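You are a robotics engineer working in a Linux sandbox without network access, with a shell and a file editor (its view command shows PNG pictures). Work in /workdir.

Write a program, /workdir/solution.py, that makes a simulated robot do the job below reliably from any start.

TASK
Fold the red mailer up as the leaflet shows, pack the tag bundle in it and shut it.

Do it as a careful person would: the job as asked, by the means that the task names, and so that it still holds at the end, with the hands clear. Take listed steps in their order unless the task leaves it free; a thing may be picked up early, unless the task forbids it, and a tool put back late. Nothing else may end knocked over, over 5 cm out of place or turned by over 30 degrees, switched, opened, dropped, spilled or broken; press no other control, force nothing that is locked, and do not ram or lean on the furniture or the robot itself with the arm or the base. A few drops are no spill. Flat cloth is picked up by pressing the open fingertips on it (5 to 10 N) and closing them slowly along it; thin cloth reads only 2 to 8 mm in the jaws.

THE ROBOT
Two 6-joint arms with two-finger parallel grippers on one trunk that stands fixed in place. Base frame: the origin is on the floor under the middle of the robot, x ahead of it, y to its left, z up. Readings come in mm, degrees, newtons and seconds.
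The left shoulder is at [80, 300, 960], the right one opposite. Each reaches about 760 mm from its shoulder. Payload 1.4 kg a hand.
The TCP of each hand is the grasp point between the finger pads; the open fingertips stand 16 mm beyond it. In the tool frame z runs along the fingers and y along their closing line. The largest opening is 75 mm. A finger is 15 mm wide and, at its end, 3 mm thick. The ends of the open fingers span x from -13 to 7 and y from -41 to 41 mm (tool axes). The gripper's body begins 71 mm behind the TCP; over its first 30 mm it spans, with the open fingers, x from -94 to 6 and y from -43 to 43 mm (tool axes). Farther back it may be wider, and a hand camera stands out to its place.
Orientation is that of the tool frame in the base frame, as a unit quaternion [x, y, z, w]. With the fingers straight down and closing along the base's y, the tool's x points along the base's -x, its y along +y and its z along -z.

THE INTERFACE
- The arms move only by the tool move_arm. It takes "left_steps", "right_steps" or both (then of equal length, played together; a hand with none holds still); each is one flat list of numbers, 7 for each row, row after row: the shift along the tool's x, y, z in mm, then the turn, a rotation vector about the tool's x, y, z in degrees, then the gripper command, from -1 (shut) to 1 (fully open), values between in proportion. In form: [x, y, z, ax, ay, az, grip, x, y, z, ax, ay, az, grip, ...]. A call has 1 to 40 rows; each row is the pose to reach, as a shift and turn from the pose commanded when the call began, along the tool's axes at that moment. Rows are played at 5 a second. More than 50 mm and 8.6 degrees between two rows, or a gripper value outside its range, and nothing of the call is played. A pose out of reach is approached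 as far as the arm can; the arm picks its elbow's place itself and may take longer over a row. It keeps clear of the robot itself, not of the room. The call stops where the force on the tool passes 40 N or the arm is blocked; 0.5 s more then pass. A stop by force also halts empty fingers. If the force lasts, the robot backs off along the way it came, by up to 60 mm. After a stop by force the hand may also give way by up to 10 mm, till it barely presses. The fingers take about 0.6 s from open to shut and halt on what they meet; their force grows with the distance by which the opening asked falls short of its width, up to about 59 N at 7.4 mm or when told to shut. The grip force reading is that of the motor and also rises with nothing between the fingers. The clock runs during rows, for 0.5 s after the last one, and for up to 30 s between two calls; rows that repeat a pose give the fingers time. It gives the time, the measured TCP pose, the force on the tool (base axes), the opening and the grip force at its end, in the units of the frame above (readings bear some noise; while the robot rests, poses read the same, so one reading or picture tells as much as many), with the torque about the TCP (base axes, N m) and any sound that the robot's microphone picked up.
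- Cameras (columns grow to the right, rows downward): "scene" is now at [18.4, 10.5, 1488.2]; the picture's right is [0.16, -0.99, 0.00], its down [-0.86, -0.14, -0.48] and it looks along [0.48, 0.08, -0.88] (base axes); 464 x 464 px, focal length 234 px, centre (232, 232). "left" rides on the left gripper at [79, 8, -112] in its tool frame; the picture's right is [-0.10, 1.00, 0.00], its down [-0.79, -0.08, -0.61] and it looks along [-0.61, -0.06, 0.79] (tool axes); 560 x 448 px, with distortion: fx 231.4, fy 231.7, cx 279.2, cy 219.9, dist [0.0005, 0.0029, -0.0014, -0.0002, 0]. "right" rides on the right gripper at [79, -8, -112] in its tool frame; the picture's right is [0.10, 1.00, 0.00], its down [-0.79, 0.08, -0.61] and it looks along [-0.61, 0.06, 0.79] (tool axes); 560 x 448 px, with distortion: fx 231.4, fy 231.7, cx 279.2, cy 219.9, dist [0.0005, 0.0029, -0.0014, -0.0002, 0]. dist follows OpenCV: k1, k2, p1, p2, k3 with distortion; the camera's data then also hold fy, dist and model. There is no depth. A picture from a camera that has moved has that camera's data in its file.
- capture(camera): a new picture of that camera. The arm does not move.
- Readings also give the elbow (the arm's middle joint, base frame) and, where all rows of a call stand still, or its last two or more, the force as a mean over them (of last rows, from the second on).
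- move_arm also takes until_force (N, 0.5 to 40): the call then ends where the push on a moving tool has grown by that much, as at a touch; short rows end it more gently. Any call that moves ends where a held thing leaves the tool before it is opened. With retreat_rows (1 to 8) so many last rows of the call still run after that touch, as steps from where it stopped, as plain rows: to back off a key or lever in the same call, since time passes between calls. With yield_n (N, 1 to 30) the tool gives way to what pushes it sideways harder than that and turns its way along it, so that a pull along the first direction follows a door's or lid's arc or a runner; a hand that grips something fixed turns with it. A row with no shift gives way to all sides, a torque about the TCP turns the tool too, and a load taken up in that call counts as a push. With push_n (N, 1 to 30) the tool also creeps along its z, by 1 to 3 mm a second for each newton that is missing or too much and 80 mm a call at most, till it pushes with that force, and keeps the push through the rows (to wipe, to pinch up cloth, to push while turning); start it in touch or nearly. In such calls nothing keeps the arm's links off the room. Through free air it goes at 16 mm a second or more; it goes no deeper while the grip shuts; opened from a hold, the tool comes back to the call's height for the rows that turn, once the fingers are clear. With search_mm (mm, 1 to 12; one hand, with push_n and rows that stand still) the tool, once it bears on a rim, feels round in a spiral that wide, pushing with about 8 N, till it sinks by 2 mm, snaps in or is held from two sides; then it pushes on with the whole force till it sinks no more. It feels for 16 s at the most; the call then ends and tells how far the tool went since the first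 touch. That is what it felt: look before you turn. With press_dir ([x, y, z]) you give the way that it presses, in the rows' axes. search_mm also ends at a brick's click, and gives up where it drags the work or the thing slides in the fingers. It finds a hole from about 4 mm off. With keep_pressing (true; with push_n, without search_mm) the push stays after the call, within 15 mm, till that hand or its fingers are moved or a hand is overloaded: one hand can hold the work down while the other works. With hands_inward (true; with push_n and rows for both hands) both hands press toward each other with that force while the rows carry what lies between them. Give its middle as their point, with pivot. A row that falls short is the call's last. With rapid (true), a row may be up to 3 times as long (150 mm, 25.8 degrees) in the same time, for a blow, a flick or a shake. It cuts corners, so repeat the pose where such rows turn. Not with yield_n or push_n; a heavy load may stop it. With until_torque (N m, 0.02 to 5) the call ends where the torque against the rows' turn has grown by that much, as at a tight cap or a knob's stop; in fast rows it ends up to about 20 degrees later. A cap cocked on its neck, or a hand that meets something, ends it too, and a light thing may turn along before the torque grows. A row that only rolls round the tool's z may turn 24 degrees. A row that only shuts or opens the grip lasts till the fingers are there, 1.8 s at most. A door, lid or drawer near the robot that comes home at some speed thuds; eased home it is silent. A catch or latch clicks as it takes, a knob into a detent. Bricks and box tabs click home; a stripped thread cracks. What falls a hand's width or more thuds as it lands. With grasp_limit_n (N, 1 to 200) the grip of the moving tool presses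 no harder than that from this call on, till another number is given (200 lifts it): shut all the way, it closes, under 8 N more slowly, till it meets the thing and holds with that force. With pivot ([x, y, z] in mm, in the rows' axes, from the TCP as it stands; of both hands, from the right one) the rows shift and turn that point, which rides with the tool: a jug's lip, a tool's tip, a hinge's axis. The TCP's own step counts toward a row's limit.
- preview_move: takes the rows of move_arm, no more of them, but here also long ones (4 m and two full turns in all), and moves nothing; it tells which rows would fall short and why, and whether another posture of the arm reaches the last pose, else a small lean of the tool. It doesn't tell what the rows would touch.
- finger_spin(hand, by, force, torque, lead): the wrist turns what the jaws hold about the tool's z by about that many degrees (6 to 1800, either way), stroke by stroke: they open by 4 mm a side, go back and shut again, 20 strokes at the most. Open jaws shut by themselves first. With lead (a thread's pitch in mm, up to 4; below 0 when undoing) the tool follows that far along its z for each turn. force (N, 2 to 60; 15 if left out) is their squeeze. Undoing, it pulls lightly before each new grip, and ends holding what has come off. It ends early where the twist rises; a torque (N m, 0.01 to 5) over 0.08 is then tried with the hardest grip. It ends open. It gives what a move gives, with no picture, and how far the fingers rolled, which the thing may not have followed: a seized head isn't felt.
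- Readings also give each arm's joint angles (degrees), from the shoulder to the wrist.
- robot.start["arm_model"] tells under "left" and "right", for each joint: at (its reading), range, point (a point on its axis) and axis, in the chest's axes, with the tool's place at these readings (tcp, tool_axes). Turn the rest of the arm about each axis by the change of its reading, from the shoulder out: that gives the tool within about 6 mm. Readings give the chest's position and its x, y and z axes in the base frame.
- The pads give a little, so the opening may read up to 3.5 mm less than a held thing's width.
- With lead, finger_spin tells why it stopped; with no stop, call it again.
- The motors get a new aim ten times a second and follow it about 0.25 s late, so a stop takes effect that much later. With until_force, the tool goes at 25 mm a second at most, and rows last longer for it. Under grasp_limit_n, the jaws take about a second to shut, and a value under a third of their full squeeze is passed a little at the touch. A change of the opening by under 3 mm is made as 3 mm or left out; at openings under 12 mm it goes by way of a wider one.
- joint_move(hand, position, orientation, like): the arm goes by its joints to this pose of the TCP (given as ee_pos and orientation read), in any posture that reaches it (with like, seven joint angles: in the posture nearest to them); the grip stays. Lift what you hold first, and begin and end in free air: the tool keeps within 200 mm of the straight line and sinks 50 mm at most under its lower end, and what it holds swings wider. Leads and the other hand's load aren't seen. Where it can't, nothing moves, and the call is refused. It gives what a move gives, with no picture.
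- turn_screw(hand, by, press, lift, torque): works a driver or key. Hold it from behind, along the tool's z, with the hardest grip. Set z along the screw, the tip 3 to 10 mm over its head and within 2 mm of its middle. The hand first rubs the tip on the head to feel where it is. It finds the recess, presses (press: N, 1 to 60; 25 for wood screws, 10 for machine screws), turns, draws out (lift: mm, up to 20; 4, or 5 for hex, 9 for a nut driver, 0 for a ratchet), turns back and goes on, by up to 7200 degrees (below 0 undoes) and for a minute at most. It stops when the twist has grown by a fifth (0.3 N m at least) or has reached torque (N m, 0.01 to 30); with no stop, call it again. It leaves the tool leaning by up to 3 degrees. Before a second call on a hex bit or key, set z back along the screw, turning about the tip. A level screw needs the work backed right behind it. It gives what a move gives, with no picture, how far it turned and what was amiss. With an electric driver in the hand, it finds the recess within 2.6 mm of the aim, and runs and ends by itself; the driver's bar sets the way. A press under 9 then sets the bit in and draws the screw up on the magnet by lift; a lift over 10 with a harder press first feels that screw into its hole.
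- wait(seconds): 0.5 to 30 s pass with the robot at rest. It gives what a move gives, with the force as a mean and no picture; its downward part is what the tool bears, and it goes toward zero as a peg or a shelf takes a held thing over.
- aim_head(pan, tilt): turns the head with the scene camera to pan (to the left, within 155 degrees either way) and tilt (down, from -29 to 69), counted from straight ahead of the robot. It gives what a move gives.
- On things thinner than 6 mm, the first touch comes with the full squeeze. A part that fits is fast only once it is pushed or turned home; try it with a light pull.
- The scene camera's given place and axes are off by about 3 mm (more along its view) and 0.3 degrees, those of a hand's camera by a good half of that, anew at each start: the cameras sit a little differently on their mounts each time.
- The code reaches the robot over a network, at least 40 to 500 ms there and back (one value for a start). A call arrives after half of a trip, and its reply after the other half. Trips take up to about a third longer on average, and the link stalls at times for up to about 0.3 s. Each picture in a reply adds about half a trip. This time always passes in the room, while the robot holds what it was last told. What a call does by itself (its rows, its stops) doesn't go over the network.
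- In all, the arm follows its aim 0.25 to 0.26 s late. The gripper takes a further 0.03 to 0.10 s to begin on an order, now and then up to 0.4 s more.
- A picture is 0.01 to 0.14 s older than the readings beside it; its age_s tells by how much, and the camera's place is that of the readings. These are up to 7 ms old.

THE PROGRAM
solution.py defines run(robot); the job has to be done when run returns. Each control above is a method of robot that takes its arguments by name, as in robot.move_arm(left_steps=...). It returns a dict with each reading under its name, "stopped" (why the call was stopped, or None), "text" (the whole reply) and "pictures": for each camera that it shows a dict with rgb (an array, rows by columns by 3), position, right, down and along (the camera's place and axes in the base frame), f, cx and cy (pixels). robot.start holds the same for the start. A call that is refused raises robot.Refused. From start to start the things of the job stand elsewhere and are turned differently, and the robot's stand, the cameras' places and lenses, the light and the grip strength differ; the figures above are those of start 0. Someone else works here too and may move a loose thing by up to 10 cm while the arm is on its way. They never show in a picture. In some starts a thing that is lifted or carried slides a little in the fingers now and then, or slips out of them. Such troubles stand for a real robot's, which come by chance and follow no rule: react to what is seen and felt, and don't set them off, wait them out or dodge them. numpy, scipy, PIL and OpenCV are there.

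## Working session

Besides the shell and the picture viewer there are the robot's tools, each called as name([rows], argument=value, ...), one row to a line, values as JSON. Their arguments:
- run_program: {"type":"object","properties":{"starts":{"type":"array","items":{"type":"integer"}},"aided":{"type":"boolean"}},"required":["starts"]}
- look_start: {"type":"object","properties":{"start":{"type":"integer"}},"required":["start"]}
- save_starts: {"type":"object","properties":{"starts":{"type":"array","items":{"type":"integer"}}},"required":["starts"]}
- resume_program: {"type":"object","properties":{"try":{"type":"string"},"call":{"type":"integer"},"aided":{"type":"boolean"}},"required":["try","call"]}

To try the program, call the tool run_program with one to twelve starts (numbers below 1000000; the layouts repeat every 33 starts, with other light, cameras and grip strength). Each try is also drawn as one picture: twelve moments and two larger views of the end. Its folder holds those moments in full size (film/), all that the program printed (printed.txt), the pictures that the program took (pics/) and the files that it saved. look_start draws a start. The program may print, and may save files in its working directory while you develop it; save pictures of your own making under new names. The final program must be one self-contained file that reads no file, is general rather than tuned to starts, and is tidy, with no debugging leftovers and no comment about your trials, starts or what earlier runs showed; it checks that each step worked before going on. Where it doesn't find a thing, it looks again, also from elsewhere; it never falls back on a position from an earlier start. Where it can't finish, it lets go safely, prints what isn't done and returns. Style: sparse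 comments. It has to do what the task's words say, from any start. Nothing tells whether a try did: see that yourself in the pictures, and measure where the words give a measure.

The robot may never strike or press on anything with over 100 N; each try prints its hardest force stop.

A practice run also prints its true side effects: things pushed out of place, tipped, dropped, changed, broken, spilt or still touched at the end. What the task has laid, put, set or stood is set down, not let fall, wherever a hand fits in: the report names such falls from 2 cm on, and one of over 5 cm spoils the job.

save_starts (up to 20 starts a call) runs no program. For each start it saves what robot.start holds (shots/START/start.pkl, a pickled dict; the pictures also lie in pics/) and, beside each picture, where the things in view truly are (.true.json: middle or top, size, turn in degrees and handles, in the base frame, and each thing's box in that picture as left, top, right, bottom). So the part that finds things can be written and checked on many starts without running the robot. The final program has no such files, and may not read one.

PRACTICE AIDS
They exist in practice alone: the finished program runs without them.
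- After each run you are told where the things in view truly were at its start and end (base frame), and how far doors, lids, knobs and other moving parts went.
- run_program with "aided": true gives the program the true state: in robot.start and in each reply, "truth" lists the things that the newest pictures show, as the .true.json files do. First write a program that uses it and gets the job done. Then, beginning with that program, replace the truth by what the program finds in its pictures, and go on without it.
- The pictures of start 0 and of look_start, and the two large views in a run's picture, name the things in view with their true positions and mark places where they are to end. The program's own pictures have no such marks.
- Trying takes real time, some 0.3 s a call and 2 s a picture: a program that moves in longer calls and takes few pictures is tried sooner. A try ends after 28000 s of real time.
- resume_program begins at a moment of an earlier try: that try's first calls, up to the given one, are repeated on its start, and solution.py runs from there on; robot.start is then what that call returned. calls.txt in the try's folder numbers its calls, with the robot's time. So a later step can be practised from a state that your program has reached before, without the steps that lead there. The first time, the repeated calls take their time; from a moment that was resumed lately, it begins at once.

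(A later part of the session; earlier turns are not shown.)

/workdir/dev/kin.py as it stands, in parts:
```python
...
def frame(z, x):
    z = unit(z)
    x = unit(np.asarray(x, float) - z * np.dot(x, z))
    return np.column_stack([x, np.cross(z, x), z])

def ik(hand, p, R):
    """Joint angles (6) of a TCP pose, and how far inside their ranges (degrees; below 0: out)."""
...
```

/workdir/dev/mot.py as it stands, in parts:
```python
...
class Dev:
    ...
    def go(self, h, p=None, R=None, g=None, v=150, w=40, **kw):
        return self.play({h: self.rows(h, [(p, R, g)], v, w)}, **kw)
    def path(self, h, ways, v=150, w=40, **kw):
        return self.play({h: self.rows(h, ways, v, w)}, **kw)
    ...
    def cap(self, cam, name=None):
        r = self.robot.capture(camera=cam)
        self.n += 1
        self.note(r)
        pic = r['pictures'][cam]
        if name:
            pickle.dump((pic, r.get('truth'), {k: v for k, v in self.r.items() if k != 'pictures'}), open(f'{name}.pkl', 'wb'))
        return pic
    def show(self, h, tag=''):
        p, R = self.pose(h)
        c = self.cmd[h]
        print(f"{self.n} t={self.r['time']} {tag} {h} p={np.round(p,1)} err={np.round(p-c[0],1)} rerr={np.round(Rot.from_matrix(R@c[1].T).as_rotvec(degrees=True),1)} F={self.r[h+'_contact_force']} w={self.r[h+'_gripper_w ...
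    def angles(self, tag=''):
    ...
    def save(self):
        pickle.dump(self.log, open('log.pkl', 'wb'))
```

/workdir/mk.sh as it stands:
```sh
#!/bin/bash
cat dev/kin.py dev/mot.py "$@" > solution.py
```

View /workdir/v/a.png

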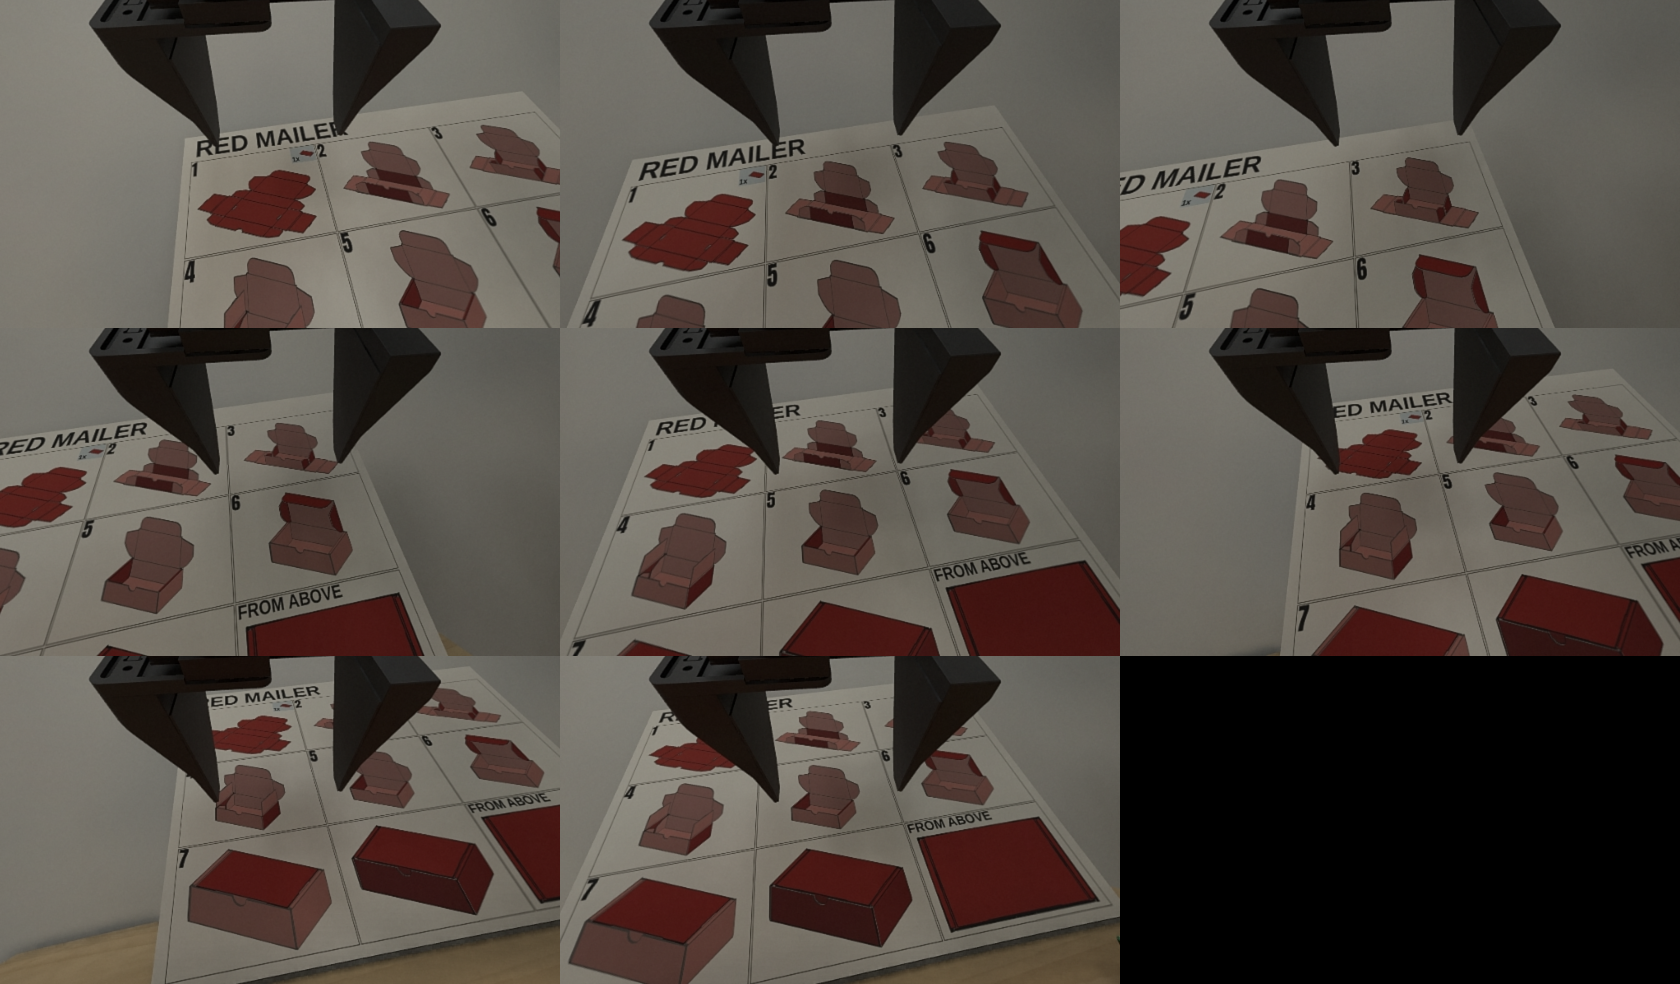

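View /workdir/v/b.png

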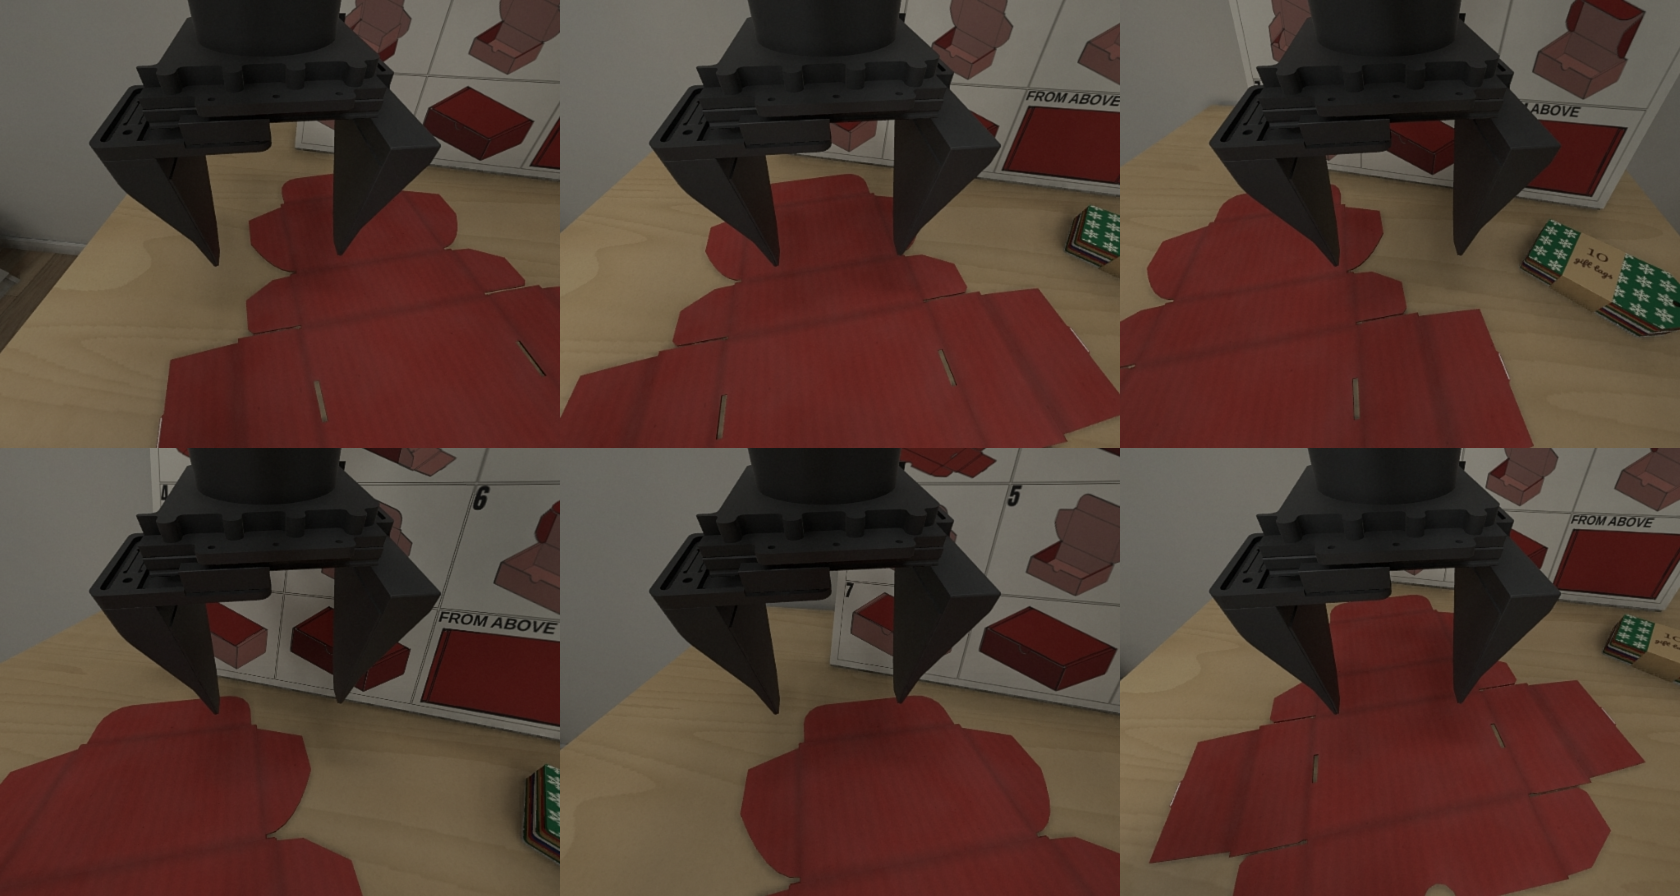

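```bash
cd /workdir; cat > dev/vis0.py <<'E'
import numpy as np, cv2, pickle
def project(pic, P):
    P=np.asarray(P,float)-pic['position']
    x,y,z=P@pic['right'],P@pic['down'],P@pic['along']
    z=np.where(z>1,z,np.nan)
    x,y=x/z,y/z
    if 'dist' in pic:
        k1,k2,p1,p2,k3=pic['dist']; r2=x*x+y*y; k=1+r2*(k1+r2*(k2+r2*k3))
        x,y=x*k+2*p1*x*y+p2*(r2+2*x*x), y*k+p1*(r2+2*y*y)+2*p2*x*y
    return np.stack([pic['f']*x+pic['cx'],pic.get('fy',pic['f'])*y+pic['cy']],-1)
def ortho(pic,o,ex,ey,xr,yr,s):
    xs=np.arange(xr[0],xr[1],1/s); ys=np.arange(yr[1],yr[0],-1/s)
    X,Y=np.meshgrid(xs,ys)
    uv=np.nan_to_num(project(pic,np.asarray(o)+X[...,None]*ex+Y[...,None]*ey),nan=-9).astype(np.float32)
    return cv2.remap(pic['rgb'],uv[...,0],uv[...,1],cv2.INTER_CUBIC)
E
python3 - <<'E'
import sys; sys.path.insert(0,'dev')
from vis0 import *
d='runs/005_start0/'
def ld(n): return pickle.load(open(d+n+'.pkl','rb'))[0]
def crop(n,x0,y0,x1,y1):
    im=cv2.rotate(ld(n)['rgb'],cv2.ROTATE_180)[y0:y1,x0:x1,::-1]
    return cv2.resize(cv2.convertScaleAbs(im,alpha=1.9),(560,560*(y1-y0)//(x1-x0)),interpolation=cv2.INTER_CUBIC)
a=[crop('c2',95,280,225,390),crop('c2',240,260,370,370),crop('c5',195,300,325,410)]
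b=[crop('c4',55,300,185,410),crop('c3',90,300,220,410),crop('c3',245,270,375,380)]
cv2.imwrite('v/a.png',np.vstack([np.hstack(a),np.hstack(b)]))
t=np.radians(16.8); ey=np.array([np.cos(t),np.sin(t),0]); ex=np.array([np.sin(t),-np.cos(t),0])
out=[]
for n in ['b5','b1']:
    out.append(ortho(ld(n),[353,194,742],ex,ey,(-200,200),(-110,240),2.2)[:,:,::-1])
cv2.imwrite('v/b.png',cv2.convertScaleAbs(np.hstack(out),alpha=1.5))
E
```

```text
(no output)
```

View /workdir/v/a.png

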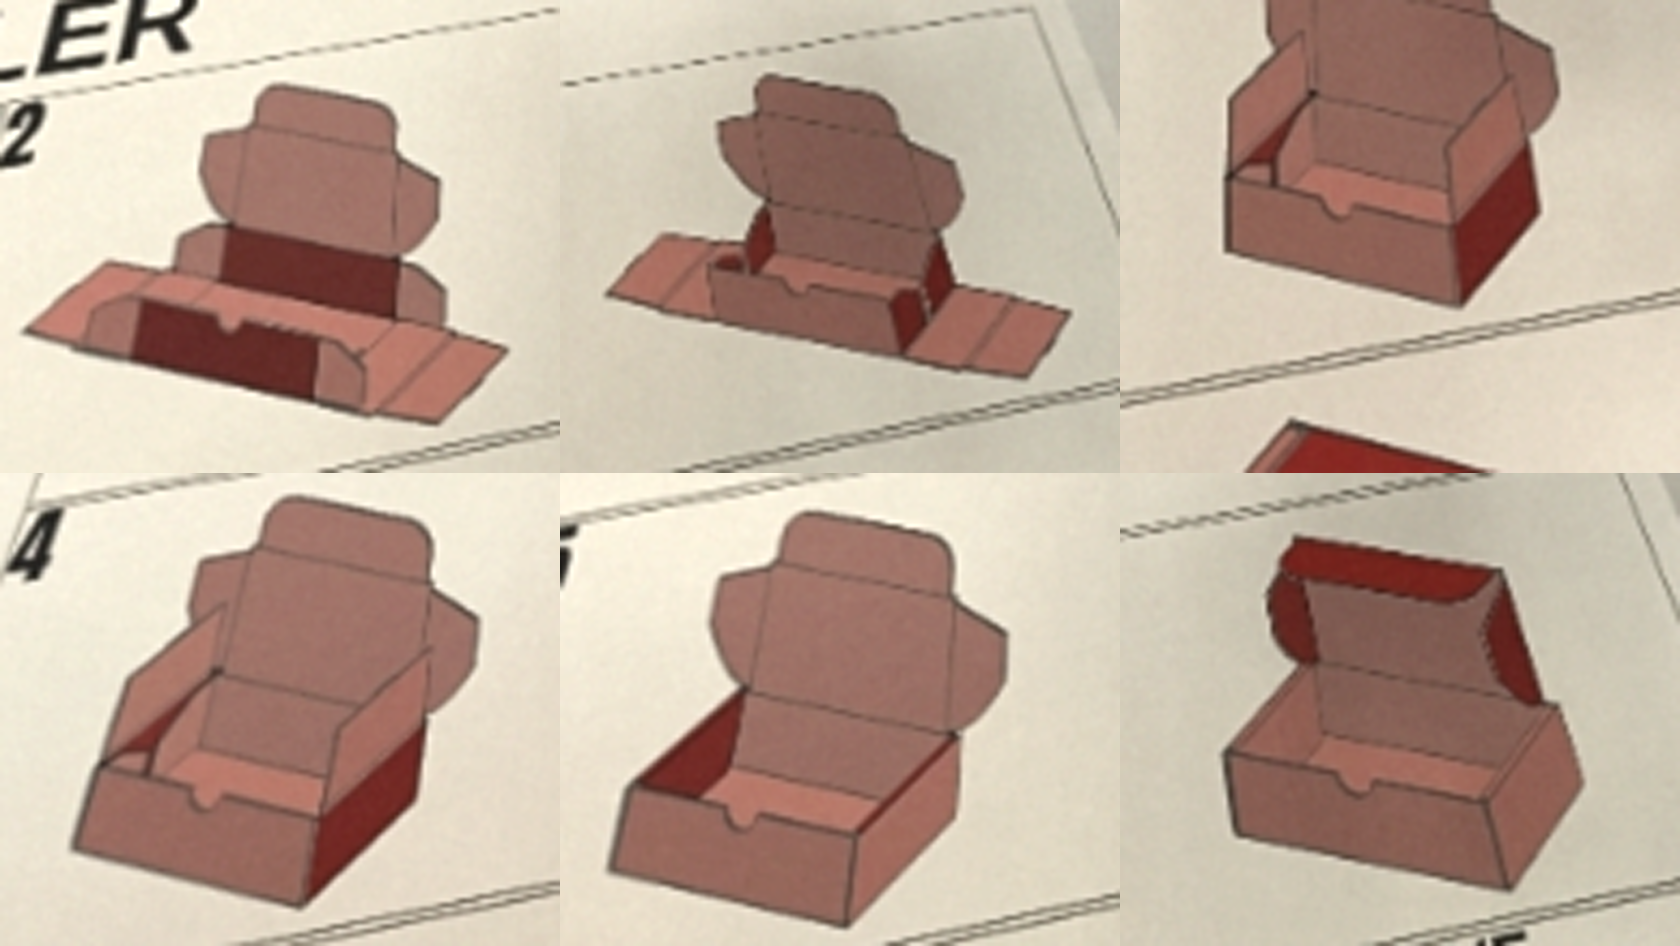

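View /workdir/v/b.png

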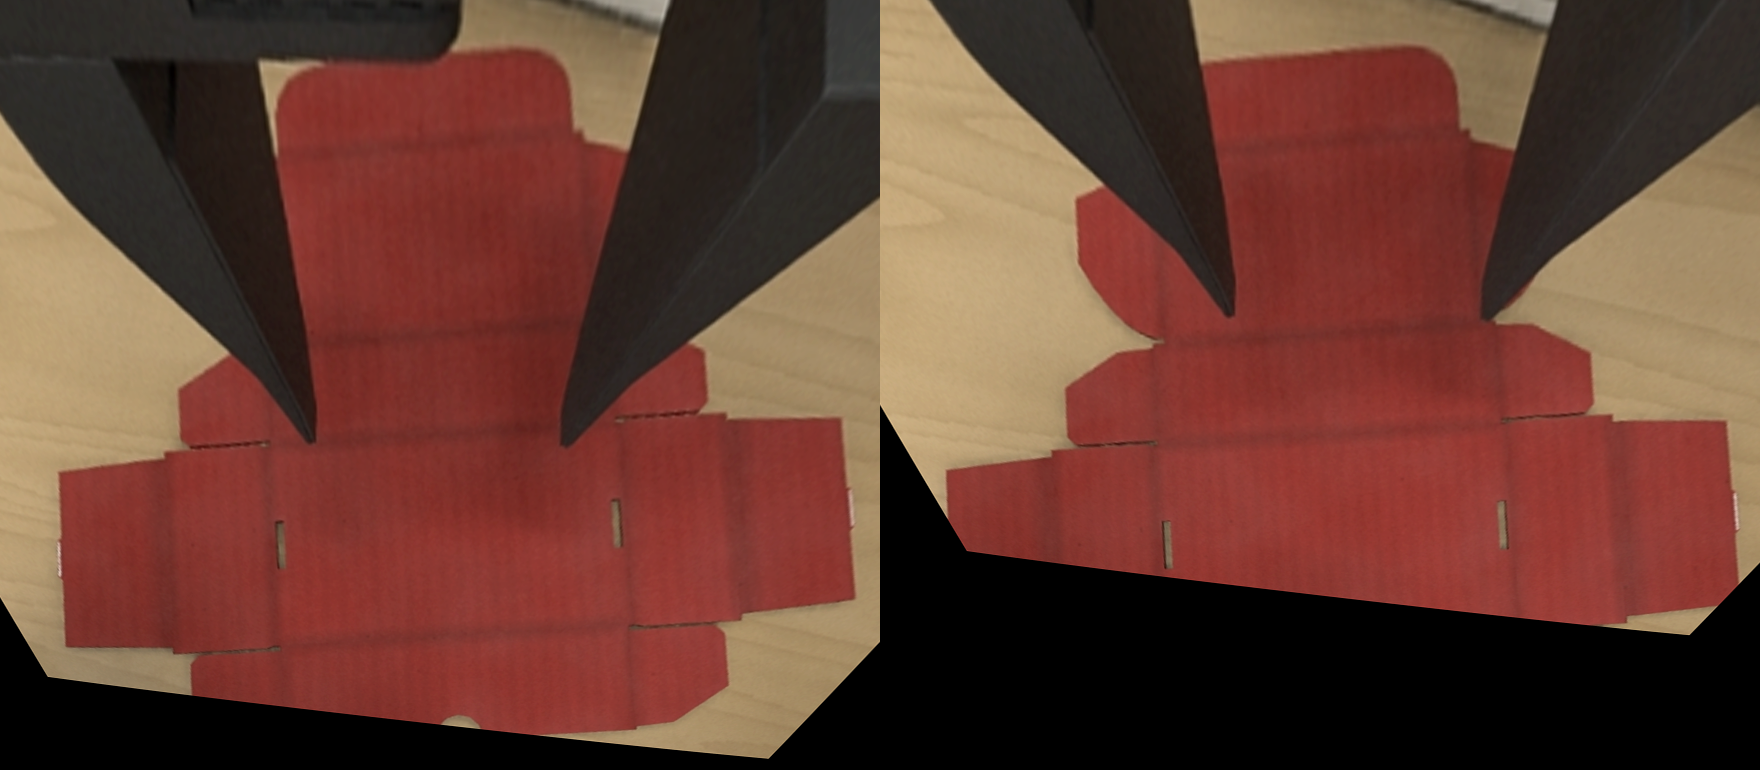

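```bash
cd /workdir; cat >> dev/mot.py <<'E'

def true_frame(A):
    m = A.T['red mailer']; t = np.radians(m['yaw'])
    F = np.array([[np.cos(t), -np.sin(t), 0], [np.sin(t), np.cos(t), 0], [0, 0, 1]])
    return np.array([m['centre'][0], m['centre'][1], 740.0]), F
def tcp(tip, R, local=(0, 0, 16)):
    return np.array(tip, float) - R @ np.array(local, float)
E
cat > dev/e2.py <<'E'
def run(robot):
    A=Dev(robot)
    o,F=true_frame(A)
    W=lambda u,v,z: o+F@[u,v,z]
    D=lambda u,v,z: F@np.array([u,v,z],float)
    RL=frame(D(0.5,0,-1),D(0,-1,0))
    print(ik('left',tcp(W(-20,0,0),RL),RL))
    A.path('left',[(tcp(W(-20,0,120),RL),RL,-1),(tcp(W(-20,0,15),RL),)]); A.show('left')
    for z in [10,6,3,0,-3,-6,-9,-12]:
        A.go('left',tcp(W(-20,0,z),RL)); A.show('left',f'z={z}')
    A.cap('left','l0')
    A.go('left',tcp(W(-20,0,-6),RL))
    t=np.radians(45)
    RR=frame(D(-np.sin(t),0,-np.cos(t)),D(0,-1,0))
    # lower finger is on the +u side
    s=np.sign(RR[:,1]@D(1,0,0)); loc=(0,s*39,16)
    print(ik('right',tcp(W(200,0,0),RR,loc),RR))
    A.path('right',[(tcp(W(205,0,120),RR,loc),RR,1),(tcp(W(205,0,15),RR,loc),)]); A.show('right')
    for z in [10,6,3,0,-3,-6]:
        A.go('right',tcp(W(205,0,z),RR,loc)); A.show('right',f'z={z}')
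    A.go('right',tcp(W(205,0,-3),RR,loc))
    A.cap('right','r0')
    for u in [195,185,180,175,170,165,160,150]:
        A.go('right',tcp(W(u,0,-3),RR,loc),v=25); A.show('right',f'u={u}')
        A.cap('right',f'r{u}'); A.angles()
    A.save()
E
./mk.sh dev/e2.py
```

```text
(no output)
```

run_program(starts=[11], aided=true)

```text
start 11: the program ran to its end; ended at 28 s after 36 calls; force stops 0; side effects: tag mailer is still touched; tag mailer right inner is still touched; picture: runs/006_start11/film.png
truly, at the start (base frame, mm): red mailer middle [410.0, -9.0, 741.0], turned -77.0 degrees; tag bundle middle [531.0, -178.0, 751.0], turned 91.0 degrees; red mailer inside top [414.0, -8.0, 742.0], turned -77.0 degrees; red mailer left front ear middle [323.0, 72.0, 741.0], turned to -0.0 degrees (shut 90.0, open 0.0); red mailer left wall top middle [382.0, 118.0, 741.0], turned to -0.0 degrees (shut 90.0, open 0.0); red mailer left outer wall middle [388.0, 93.0, 741.0], turned to -0.0 degrees (shut 90.0, open 0.0); red mailer left inner wall middle [376.0, 143.0, 741.0], turned to 0.0 degrees (shut 90.0, open 0.0); red mailer front wall middle [343.0, -24.0, 741.0], turned to 0.0 degrees (shut 90.0, open 0.0); red mailer left back ear middle [455.0, 101.0, 741.0], turned to 0.0 degrees (shut 90.0, open 0.0); red mailer back wall middle [478.0, 6.0, 741.0], turned to -0.0 degrees (shut 90.0, open 0.0); red mailer left lid wing middle [527.0, 109.0, 741.0], turned to 0.0 degrees (shut 90.0, open 0.0); red mailer right front ear middle [365.0, -119.0, 741.0], turned to -0.0 degrees (shut 90.0, open 0.0); red mailer lid middle [545.0, 21.0, 741.0], turned to -0.0 degrees (shut 90.0, open 0.0); red mailer right outer wall middle [433.0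, -111.0, 741.0], turned to -0.0 degrees (shut 90.0, open 0.0); red mailer right back ear middle [498.0, -90.0, 741.0], turned to 0.0 degrees (shut 90.0, open 0.0); red mailer right wall top middle [439.0, -136.0, 741.0], turned to -0.0 degrees (shut 90.0, open 0.0)
truly, at the end (base frame, mm): red mailer middle [410.0, -9.0, 741.0], turned -78.0 degrees; tag bundle middle [531.0, -178.0, 751.0], turned 91.0 degrees; red mailer inside top [414.0, -8.0, 742.0], turned -78.0 degrees; red mailer right inner wall middle [442.0, -161.0, 741.0], turned to 0.4 degrees (shut 90.0, open 0.0); red mailer right wall top middle [437.0, -137.0, 741.0], turned to 0.3 degrees (shut 90.0, open 0.0); red mailer right outer wall middle [431.0, -112.0, 741.0], turned to -0.0 degrees (shut 90.0, open 0.0); red mailer back wall middle [478.0, 5.0, 741.0], turned to 0.0 degrees (shut 90.0, open 0.0); red mailer left outer wall middle [389.0, 93.0, 741.0], turned to 0.1 degrees (shut 90.0, open 0.0); red mailer front wall middle [343.0, -23.0, 741.0], turned to 0.1 degrees (shut 90.0, open 0.0); red mailer left back ear middle [457.0, 100.0, 741.0], turned to 0.1 degrees (shut 90.0, open 0.0); red mailer right front ear middle [364.0, -119.0, 741.0], turned to 0.0 degrees (shut 90.0, open 0.0); red mailer right back ear middle [496.0, -91.0, 741.0], turned to 0.0 degrees (shut 90.0, open 0.0); red mailer left front ear middle [324.0, 73.0, 741.0], turned to 0.0 degrees (shut 90.0, open 0.0); red mailer left wall top middle [384.0, 118.0, 741.0], turned to -0.0 degrees (shut 90.0, open 0.0); red mailer left inner wall middle [379.0, 143.0, 741.0], turned to -0.0 degrees (shut 90.0, open 0.0); red mailer lid middle [545.0, 19.0, 741.0], turned to -0.0 degrees (shut 90.0, open 0.0)
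truly, parts that move: red mailer left front ear turns from 90 (shut) to 0 (open) degrees: -0 at the start, -0 to -0 on the way, 0 at the end; red mailer left wall top turns from 90 (shut) to 0 (open) degrees: -0 at the start, -0 to -0 on the way, -0 at the end; red mailer left outer wall turns from 90 (shut) to 0 (open) degrees: -0 at the start, -0 to 0.1 on the way, 0.1 at the end; red mailer left inner wall turns from 90 (shut) to 0 (open) degrees: 0 at the start, 0 to 0 on the way, -0 at the end; red mailer front wall turns from 90 (shut) to 0 (open) degrees: 0 at the start, 0 to 0.1 on the way, 0.1 at the end; red mailer left back ear turns from 90 (shut) to 0 (open) degrees: 0 at the start, 0 to 0.1 on the way, 0.1 at the end; red mailer back wall turns from 90 (shut) to 0 (open) degrees: -0 at the start, -0 to -0 on the way, 0 at the end; red mailer left lid wing turns from 90 (shut) to 0 (open) degrees: 0 at the start, 0 to 0 on the way, 0 at the end
13.2 759.9] err=[-0.8 -4.3 14.6] rerr=[-2.2  1.2 -0.4] F=[-2.3, 8.7, 21.1] w=0.0 gf=41.7
9 t=9.1 z=-12 left p=[403.5  11.5 759.5] err=[-0.4 -6.  17.2] rerr=[-3.1  1.2 -0.5] F=[-0.4, 9.6, 24.6] w=0.0 gf=40.7
(array([  0.90695136,  61.60114945,  69.71333387,  60.51785146,
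        46.25776627, -16.85689557]), np.float64(27.482148536783995))
12 t=14.2  right p=[ 452.2 -193.6  794. ] err=[-0.3 -0.7  0.1] rerr=[-0.3 -0.1  0.1] F=[-2.5, 0.0, 3.0] w=74.9 gf=0.0
13 t=15.0 z=10 right p=[ 452.1 -193.9  789.2] err=[-0.4 -1.   0.3] rerr=[-0.3 -0.1  0.1] F=[0.0, 0.0, 1.4] w=74.9 gf=0.0
14 t=15.8 z=6 right p=[ 452.3 -194.2  785.6] err=[-0.2 -1.3  0.7] rerr=[-0.3 -0.1  0.1] F=[-1.6, -0.1, 2.4] w=74.9 gf=0.1
15 t=16.6 z=3 right p=[ 451.5 -193.4  782.3] err=[-1.  -0.5  0.4] rerr=[-0.3  0.   0.1] F=[-4.5, 0.2, 2.9] w=74.9 gf=0.1
16 t=17.4 z=0 right p=[ 451.8 -193.6  780.4] err=[-0.7 -0.7  1.5] rerr=[-0.1 -0.1  0.1] F=[-0.4, -0.2, 2.2] w=74.9 gf=0.0
17 t=18.3 z=-3 right p=[ 451.7 -192.4  780.2] err=[-0.8  0.5  4.3] rerr=[ 0.2  0.3 -0.1] F=[-4.3, 0.2, 5.9] w=74.9 gf=0.1
18 t=19.1 z=-6 right p=[ 451.9 -192.4  779.2] err=[-0.6  0.5  6.3] rerr=[ 0.4  0.3 -0.5] F=[-2.3, -2.1, 9.1] w=74.9 gf=0.0
21 t=21.0 u=195 right p=[ 451.5 -188.8  779.6] err=[ 1.3 -5.6  3.7] rerr=[-0.7  0.  -0.3] F=[6.5, -8.3, 7.6] w=74.9 gf=0.2
     M[411.0, -14.0, 741.0] y-78.0 t0
23 t=22.2 u=185 right p=[ 450.6 -182.5  779. ] err=[ 2.6 -9.1  3.1] rerr=[-1.6 -0.4 -0.2] F=[5.8, -8.9, 10.3] w=74.9 gf=0.0
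     M[411.0, -14.0, 741.0] y-78.0 t0
25 t=23.1 u=180 right p=[ 449.7 -179.   778.9] err=[  2.9 -10.5   3. ] rerr=[-1.7 -0.6 -0.3] F=[7.2, -9.4, 12.3] w=74.9 gf=0.1
     M[411.0, -14.0, 741.0] y-78.0 t0
27 t=24.1 u=175 right p=[ 449.2 -172.5  778.9] err=[ 3.5 -8.8  3. ] rerr=[-1.8 -0.7 -0.1] F=[3.7, -8.8, 9.7] w=74.9 gf=0.1
     M[411.0, -14.0, 741.0] y-78.0 t0
29 t=25.0 u=170 right p=[ 445.4 -169.   778.3] err=[  0.8 -10.2   2.4] rerr=[-1.9 -0.1 -0.4] F=[5.8, -10.6, 10.8] w=74.9 gf=0.1
     M[411.0, -14.0, 741.0] y-78.0 t0
31 t=26.0 u=165 right p=[ 443.3 -167.9  778.4] err=[ -0.2 -14.    2.5] rerr=[-2.8 -0.  -0.2] F=[5.7, -13.0, 13.4] w=74.9 gf=0.0
     M[411.0, -14.0, 741.0] y-78.0 t0
33 t=26.9 u=160 right p=[ 441.9 -163.   777.8] err=[ -0.4 -13.9   1.9] rerr=[-3.3  0.1 -0.1] F=[5.3, -12.5, 14.5] w=74.9 gf=0.0
     M[410.0, -9.0, 741.0] y-78.0 t0
35 t=28.1 u=150 right p=[ 440.8 -160.2  776.8] err=[  0.7 -20.9   0.9] rerr=[-5.  -0.3 -0.1] F=[5.5, -18.0, 16.7] w=74.9 gf=0.1
     M[410.0, -9.0, 741.0] y-78.0 t0
```

```bash
cd /workdir; head -12 runs/006_start11/printed.txt; cat > sheet.py <<'E'
import sys,glob,pickle,cv2,numpy as np,os
# usage: sheet.py run names... [-c cols] [-s scale] [-r x0,y0,x1,y1]
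a=sys.argv[1:]; opt={'-c':3,'-s':1.0,'-r':None,'-o':'v/a.png'}
for k in list(opt):
    if k in a:
        i=a.index(k); opt[k]=a[i+1]; del a[i:i+2]
run=sorted(glob.glob(f'runs/{a[0]}*'))[-1] if a[0]!='last' else sorted(glob.glob('runs/*'))[-1]
ims=[]
for n in a[1:]:
    fs=sorted(glob.glob(f'{run}/{n}.pkl'),key=os.path.getmtime) or sorted(glob.glob(f'{run}/{n}.png')) or sorted(glob.glob(f'{run}/pics/{n}.png'))
    fs.sort()
    for f in fs:
        im=pickle.load(open(f,'rb'))[0]['rgb'][:,:,::-1].copy() if f.endswith('pkl') else cv2.imread(f)
        if im.shape[:2]==(448,560):
            im=cv2.rotate(im,cv2.ROTATE_180)
            if opt['-r']:
                x0,y0,x1,y1=map(int,opt['-r'].split(',')); im=im[y0:y1,x0:x1]
        elif im.shape[:2]==(464,464): im=cv2.resize(im[110:334,92:372],(560,448),interpolation=cv2.INTER_CUBIC)
        if ims: im=cv2.resize(im,ims[0].shape[1::-1],interpolation=cv2.INTER_CUBIC)
        else: im=cv2.resize(im,None,fx=float(opt['-s']),fy=float(opt['-s']),interpolation=cv2.INTER_CUBIC)
        im=cv2.convertScaleAbs(im,alpha=1.45)
        cv2.putText(im,os.path.basename(f)[:-4],(4,16),0,0.55,(0,255,255),2)
        ims.append(im)
c=min(int(opt['-c']),len(ims))
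while len(ims)%c: ims.append(ims[0]*0)
cv2.imwrite(opt['-o'],np.vstack([np.hstack(ims[i:i+c]) for i in range(0,len(ims),c)]))
E
python3 sheet.py last l0 r0 r180 r170 r160 r150
```

```text
(array([28.41207427, 46.20566949, 99.75029197, 15.74318209, 70.40328626,
       44.59896654]), np.float64(68.40328626378582))
1 t=2.4  left p=[404.9  16.2 770.1] err=[ 1.  -1.3  0.8] rerr=[ 0.2 -0.2  0.1] F=[0.2, 0.8, 2.9] w=0.0 gf=41.9
2 t=3.2 z=10 left p=[404.9  16.8 764.6] err=[ 1.  -0.7  0.3] rerr=[ 0.3 -0.1  0.1] F=[-0.5, 0.1, 2.2] w=0.0 gf=41.6
3 t=4.0 z=6 left p=[403.8  16.1 762.8] err=[-0.1 -1.4  2.5] rerr=[0.  0.2 0. ] F=[-1.3, 1.9, 4.3] w=0.0 gf=41.9
4 t=4.8 z=3 left p=[403.1  15.8 762.3] err=[-0.8 -1.7  5. ] rerr=[-0.6  0.6 -0.1] F=[-1.4, 1.4, 7.6] w=0.0 gf=42.0
5 t=5.6 z=0 left p=[402.8  15.8 761.5] err=[-1.1 -1.7  7.2] rerr=[-0.9  0.8 -0.1] F=[-0.4, 5.0, 12.9] w=0.0 gf=42.0
6 t=6.5 z=-3 left p=[402.9  15.  760.7] err=[-1.  -2.5  9.4] rerr=[-1.4  1.  -0.2] F=[-0.3, 6.1, 17.1] w=0.0 gf=42.2
7 t=7.5 z=-6 left p=[403.1  14.3 760.2] err=[-0.8 -3.2 11.9] rerr=[-1.8  1.1 -0.3] F=[-2.1, 6.8, 19.9] w=0.0 gf=41.8
8 t=8.3 z=-9 left p=[403.1  13.2 759.9] err=[-0.8 -4.3 14.6] rerr=[-2.2  1.2 -0.4] F=[-2.3, 8.7, 21.1] w=0.0 gf=41.7
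9 t=9.1 z=-12 left p=[403.5  11.5 759.5] err=[-0.4 -6.  17.2] rerr=[-3.1  1.2 -0.5] F=[-0.4, 9.6, 24.6] w=0.0 gf=40.7
(array([  0.90695136,  61.60114945,  69.71333387,  60.51785146,
```

View /workdir/v/a.png

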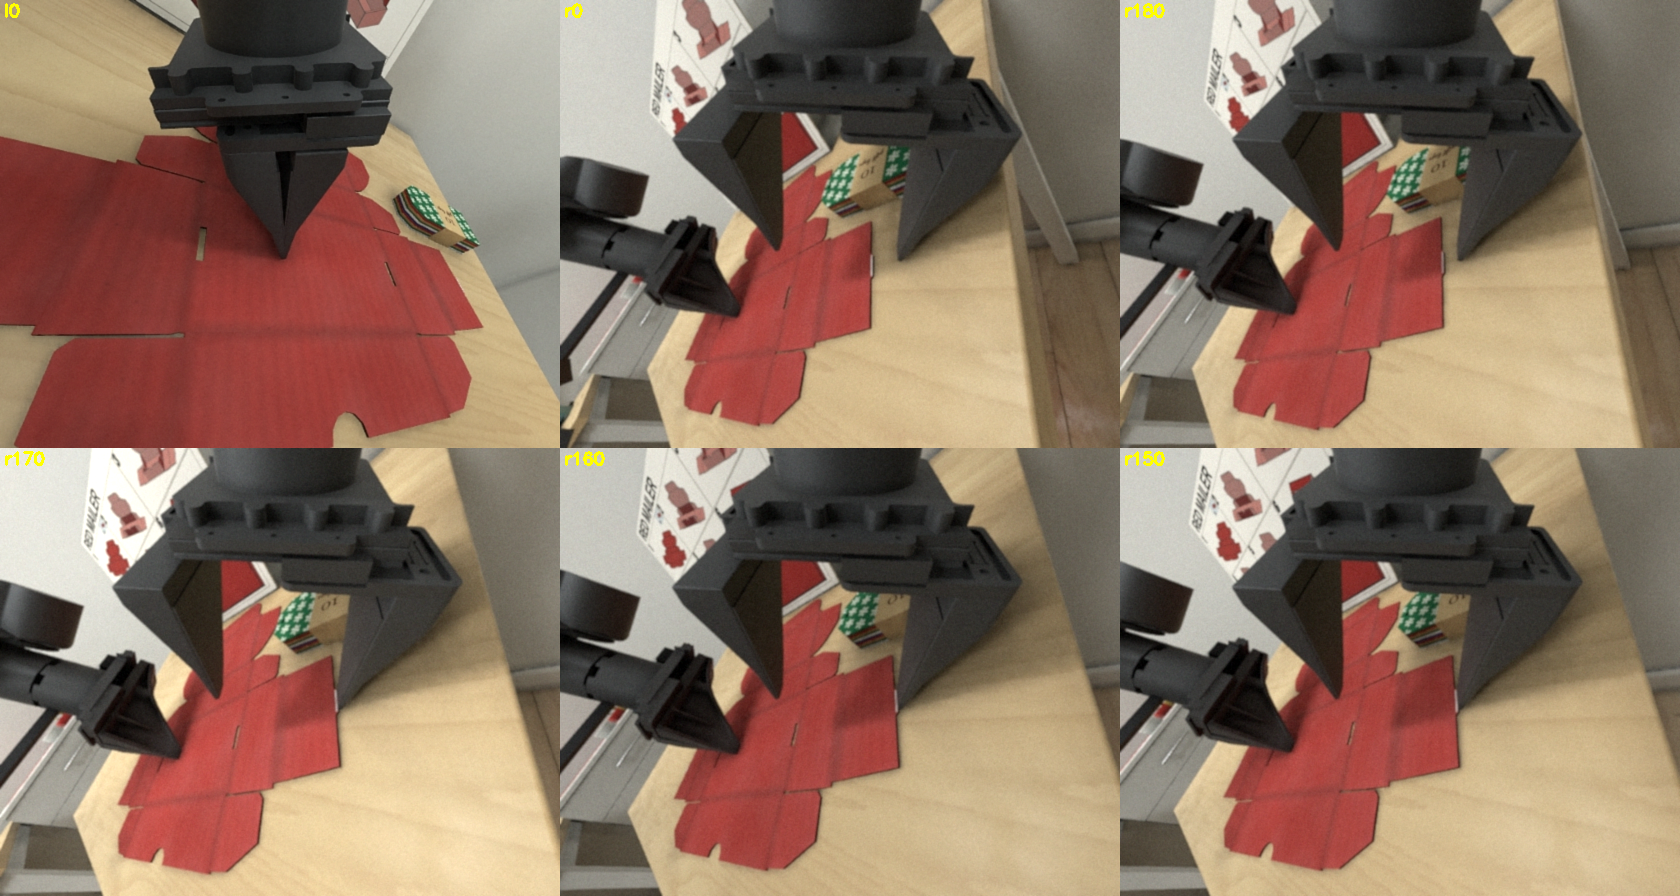

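```bash
cd /workdir; cat > dev/e2.py <<'E'
def run(robot):
    A=Dev(robot)
    o,F=true_frame(A)
    W=lambda u,v,z: o+F@[u,v,z]
    D=lambda u,v,z: F@np.array([u,v,z],float)
    RL=frame(D(0.7,0,-1),D(0,-1,0))
    A.path('left',[(tcp(W(-30,0,120),RL),RL,-0.9),(tcp(W(-30,0,15),RL),)]); A.show('left')
    A.go('left',tcp(W(-30,0,-6),RL),v=30);A.show('left')
    t=np.radians(45)
    RR=frame(D(-np.sin(t),0,-np.cos(t)),D(0,-1,0))
    s=np.sign(RR[:,1]@D(1,0,0)); loc=(0,s*39,16)
    A.path('right',[(tcp(W(200,-20,120),RR,loc),RR,1),(tcp(W(200,-20,15),RR,loc),)]); A.show('right')
    A.go('right',tcp(W(195,-20,0),RR,loc),v=30); A.show('right')
    for u,z in [(185,0),(175,0),(168,0),(167,4),(166,8),(164,14),(160,22),(152,30),(140,40),(125,50),(110,60),(95,70),(80,75),(65,75),(50,70),(80,100),(120,130)]:
        A.go('right',tcp(W(u,-20,z),RR,loc),v=25); A.show('right',f'u={u},{z}')
        A.cap('right',f'r{A.n:02d}'); A.angles()
    A.save()
E
./mk.sh dev/e2.py
```

```text
(no output)
```

run_program(starts=[11], aided=true)

```text
start 11: the program ran to its end; ended at 34 s after 38 calls; force stops 0; side effects: tag mailer is still touched; picture: runs/007_start11/film.png
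truly, at the start (base frame, mm): red mailer middle [410.0, -9.0, 741.0], turned -77.0 degrees; tag bundle middle [531.0, -178.0, 751.0], turned 91.0 degrees; red mailer inside top [414.0, -8.0, 742.0], turned -77.0 degrees; red mailer left front ear middle [323.0, 72.0, 741.0], turned to -0.0 degrees (shut 90.0, open 0.0); red mailer left wall top middle [382.0, 118.0, 741.0], turned to -0.0 degrees (shut 90.0, open 0.0); red mailer left outer wall middle [388.0, 93.0, 741.0], turned to -0.0 degrees (shut 90.0, open 0.0); red mailer left inner wall middle [376.0, 143.0, 741.0], turned to 0.0 degrees (shut 90.0, open 0.0); red mailer front wall middle [343.0, -24.0, 741.0], turned to 0.0 degrees (shut 90.0, open 0.0); red mailer left back ear middle [455.0, 101.0, 741.0], turned to 0.0 degrees (shut 90.0, open 0.0); red mailer back wall middle [478.0, 6.0, 741.0], turned to -0.0 degrees (shut 90.0, open 0.0); red mailer left lid wing middle [527.0, 109.0, 741.0], turned to 0.0 degrees (shut 90.0, open 0.0); red mailer right front ear middle [365.0, -119.0, 741.0], turned to -0.0 degrees (shut 90.0, open 0.0); red mailer lid middle [545.0, 21.0, 741.0], turned to -0.0 degrees (shut 90.0, open 0.0); red mailer right outer wall middle [433.0, -111.0, 741.0], turned to -0.0 degrees (shut 90.0, open 0.0); red mailer right back ear middle [498.0, -90.0, 741.0], turned to 0.0 degrees (shut 90.0, open 0.0); red mailer right wall top middle [439.0, -136.0, 741.0], turned to -0.0 degrees (shut 90.0, open 0.0)
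truly, at the end (base frame, mm): red mailer middle [412.0, -19.0, 741.0], turned -77.0 degrees; tag bundle middle [531.0, -178.0, 751.0], turned 91.0 degrees; red mailer inside top [416.0, -18.0, 742.0], turned -77.0 degrees; red mailer left outer wall middle [390.0, 83.0, 741.0], turned to 0.0 degrees (shut 90.0, open 0.0); red mailer back wall middle [480.0, -4.0, 741.0], turned to 0.0 degrees (shut 90.0, open 0.0); red mailer left back ear middle [457.0, 92.0, 741.0], turned to 0.0 degrees (shut 90.0, open 0.0); red mailer front wall middle [345.0, -34.0, 741.0], turned to 0.0 degrees (shut 90.0, open 0.0); red mailer left wall top middle [384.0, 109.0, 741.0], turned to -0.0 degrees (shut 90.0, open 0.0); red mailer left front ear middle [325.0, 62.0, 741.0], turned to 0.0 degrees (shut 90.0, open 0.0); red mailer left inner wall middle [379.0, 133.0, 741.0], turned to -0.0 degrees (shut 90.0, open 0.0); red mailer lid middle [547.0, 11.0, 741.0], turned to -0.0 degrees (shut 90.0, open 0.0); red mailer left lid wing middle [529.0, 99.0, 741.0], turned to 0.0 degrees (shut 90.0, open 0.0); red mailer right outer wall middle [435.0, -121.0, 741.0], turned to 0.0 degrees (shut 90.0, open 0.0); red mailer right back ear middle [500.0, -99.0, 741.0], turned to 0.0 degrees (shut 90.0, open 0.0); red mailer right inner wall middle [444.0, -163.0, 758.0], turned to 48.3 degrees (shut 90.0, open 0.0); red mailer right front ear middle [367.0, -129.0, 741.0], turned to 0.0 degrees (shut 90.0, open 0.0)
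truly, parts that move: red mailer left front ear turns from 90 (shut) to 0 (open) degrees: -0 at the start, -0 to -0 on the way, 0 at the end; red mailer left wall top turns from 90 (shut) to 0 (open) degrees: -0 at the start, -0 to -0 on the way, -0 at the end; red mailer left outer wall turns from 90 (shut) to 0 (open) degrees: -0 at the start, -0 to -0 on the way, 0 at the end; red mailer left inner wall turns from 90 (shut) to 0 (open) degrees: 0 at the start, 0 to 0 on the way, -0 at the end; red mailer front wall turns from 90 (shut) to 0 (open) degrees: 0 at the start, 0 to 0 on the way, 0 at the end; red mailer left back ear turns from 90 (shut) to 0 (open) degrees: 0 at the start, 0 to 0 on the way, 0 at the end; red mailer back wall turns from 90 (shut) to 0 (open) degrees: -0 at the start, -0 to -0 on the way, 0 at the end; red mailer left lid wing turns from 90 (shut) to 0 (open) degrees: 0 at the start, 0 to 0 on the way, 0 at the end
1  0.2] F=[6.2, -11.8, 10.8] w=74.9 gf=0.0
     M[412.0, -18.0, 741.0] y-77.0 t0
11 t=13.3 u=167,4 right p=[ 427.5 -173.7  779.2] err=[  3.1 -13.3  -3.7] rerr=[-3.3 -1.2  0.7] F=[5.6, -10.2, 5.3] w=74.9 gf=0.1
     M[412.0, -18.0, 741.0] y-77.0 t0
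13 t=14.2 u=166,8 right p=[ 427.1 -173.4  779.6] err=[  2.9 -14.   -7.3] rerr=[-3.9 -1.5  1. ] F=[6.8, -9.3, 1.6] w=74.9 gf=0.2
     M[412.0, -18.0, 741.0] y-77.0 t0
15 t=15.4 u=164,14 right p=[ 427.1 -173.1  782. ] err=[  3.4 -15.7 -10.9] rerr=[-4.3 -1.9  1.2] F=[5.3, -7.0, -0.4] w=74.9 gf=0.2
     M[412.0, -18.0, 741.0] y-77.0 t0 riw=1 rwt=1
17 t=16.5 u=160,22 right p=[ 426.1 -171.2  788.3] err=[  3.3 -17.6 -12.6] rerr=[-4.9 -2.1  1.4] F=[5.4, -10.1, -0.5] w=74.9 gf=0.3
     M[412.0, -18.0, 741.0] y-77.0 t0 riw=6 rwt=4
19 t=17.9 u=152,30 right p=[ 425.6 -167.5  795.5] err=[  4.6 -21.7 -13.4] rerr=[-6.3 -2.4  1.6] F=[2.5, -12.7, 1.6] w=74.9 gf=1.0
     M[412.0, -18.0, 741.0] y-77.0 t0 riw=12 rwt=8
21 t=19.4 u=140,40 right p=[ 423.9 -156.9  809.3] err=[  5.6 -22.8  -9.6] rerr=[-6.8 -2.3  1.3] F=[4.3, -13.5, 10.4] w=74.9 gf=0.2
     M[412.0, -18.0, 741.0] y-77.0 t0 riw=44 rwt=1
23 t=20.9 u=125,50 right p=[ 415.2 -121.5  826.1] err=[ 0.2 -2.1 -2.8] rerr=[-0.6 -0.3  0.3] F=[4.9, -1.0, -2.0] w=74.9 gf=0.1
     M[412.0, -18.0, 741.0] y-77.0 t0 riw=96 rwt=10
25 t=22.5 u=110,60 right p=[ 411.7 -107.3  835.3] err=[ 0.1 -2.5 -3.6] rerr=[-0.7  0.1  0.3] F=[1.2, -0.4, -1.4] w=74.9 gf=0.0
     M[412.0, -18.0, 741.0] y-77.0 t0 riw=48
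27 t=24.0 u=95,70 right p=[407.8 -92.7 845.9] err=[-0.4 -2.5 -3. ] rerr=[-0.7  0.1  0.3] F=[-0.3, 0.3, -2.6] w=74.9 gf=0.0
     M[412.0, -18.0, 741.0] y-77.0 t0 riw=48
29 t=25.6 u=80,75 right p=[404.9 -77.6 851.5] err=[ 0.  -2.  -2.4] rerr=[-0.5  0.1  0.4] F=[5.0, -0.3, -1.5] w=74.9 gf=0.0
     M[412.0, -19.0, 741.0] y-77.0 t0 riw=48
31 t=26.9 u=65,75 right p=[401.1 -62.3 851.9] err=[-0.4 -1.3 -2. ] rerr=[-0.4  0.1  0.4] F=[2.6, 0.2, -1.3] w=74.9 gf=0.1
     M[412.0, -19.0, 741.0] y-77.0 t0 riw=48
33 t=28.5 u=50,70 right p=[397.5 -47.  848.6] err=[-0.6 -0.6 -0.3] rerr=[-0.1 -0.   0.3] F=[0.4, -0.5, 0.4] w=74.9 gf=0.1
     M[412.0, -19.0, 741.0] y-77.0 t0 riw=48
35 t=31.0 u=80,100 right p=[404.4 -75.7 876.4] err=[-0.5 -0.1 -2.5] rerr=[-0.4  0.3  0.1] F=[3.8, 1.0, -1.9] w=74.9 gf=0.1
     M[412.0, -19.0, 741.0] y-77.0 t0 riw=48
37 t=33.7 u=120,130 right p=[ 413.4 -114.3  906.7] err=[-0.4  0.3 -2.2] rerr=[-0.6  0.2  0.1] F=[-0.2, 0.8, -1.6] w=74.9 gf=0.0
     M[412.0, -19.0, 741.0] y-77.0 t0 riw=48
```

```bash
cd /workdir; cat >> dev/mot.py <<'E'

import builtins
_out = open('out.txt', 'w')
def print(*a):
    builtins.print(*a, file=_out, flush=True)
E
cat > dev/e2.py <<'E'
def run(robot):
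    A=Dev(robot)
    o,F=true_frame(A)
    W=lambda u,v,z: o+F@[u,v,z]
    D=lambda u,v,z: F@np.array([u,v,z],float)
    RL=frame(D(0.5,-0.1,-1),D(0,-1,0))
    A.path('left',[(tcp(W(-65,20,120),RL),RL,-0.9),(tcp(W(-65,20,15),RL),)]); A.show('left')
    A.go('left',tcp(W(-65,20,-10),RL),v=30);A.show('left')
    A.cap('left'); o,F=true_frame(A)
    RR=frame(D(-0.2,0.55,-1),D(0,-1,0)); loc=(3,0,16)
    print(ik('right',tcp(W(45,-105,0),RR,loc),RR))
    A.path('right',[(tcp(W(45,-108,120),RR,loc),RR,-0.9),(tcp(W(45,-108,15),RR,loc),)]); A.show('right')
    A.go('right',tcp(W(45,-108,1),RR,loc),v=30); A.show('right')
    def arc(r,a): return tcp(W(45,-46-r*np.cos(np.radians(a)),r*np.sin(np.radians(a))),RR,loc)
    def step(p,tag):
        A.go('right',p,v=30); A.show('right',tag)
        A.cap('right',f'r{A.n:02d}'); A.angles()
    for r,a in [(46,1),(35,1),(35,20),(35,40),(35,60),(35,80)]: step(arc(r,a),f'{r},{a}')
    for amax in [90,110,125,140,155]:
        A.path('right',[(arc(38,a),) for a in range(60,amax+1,5)],v=60); A.show('right',f'max {amax}'); A.cap('right',f'r{A.n:02d}'); A.angles()
        A.path('right',[(arc(38,a),) for a in range(amax,29,-5)],v=60); A.cap('right'); A.angles('rest')
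        robot.wait(seconds=10); A.cap('right'); A.angles('after 10 s')
    A.path('right',[(arc(38,a),) for a in range(60,amax+1,5)],v=60); robot.wait(seconds=20); A.cap('right'); A.angles('held 20')
    A.path('right',[(arc(38,a),) for a in range(amax,29,-5)],v=60); A.cap('right'); A.angles('rest')
    A.save()
E
./mk.sh dev/e2.py
```

```text
(no output)
```

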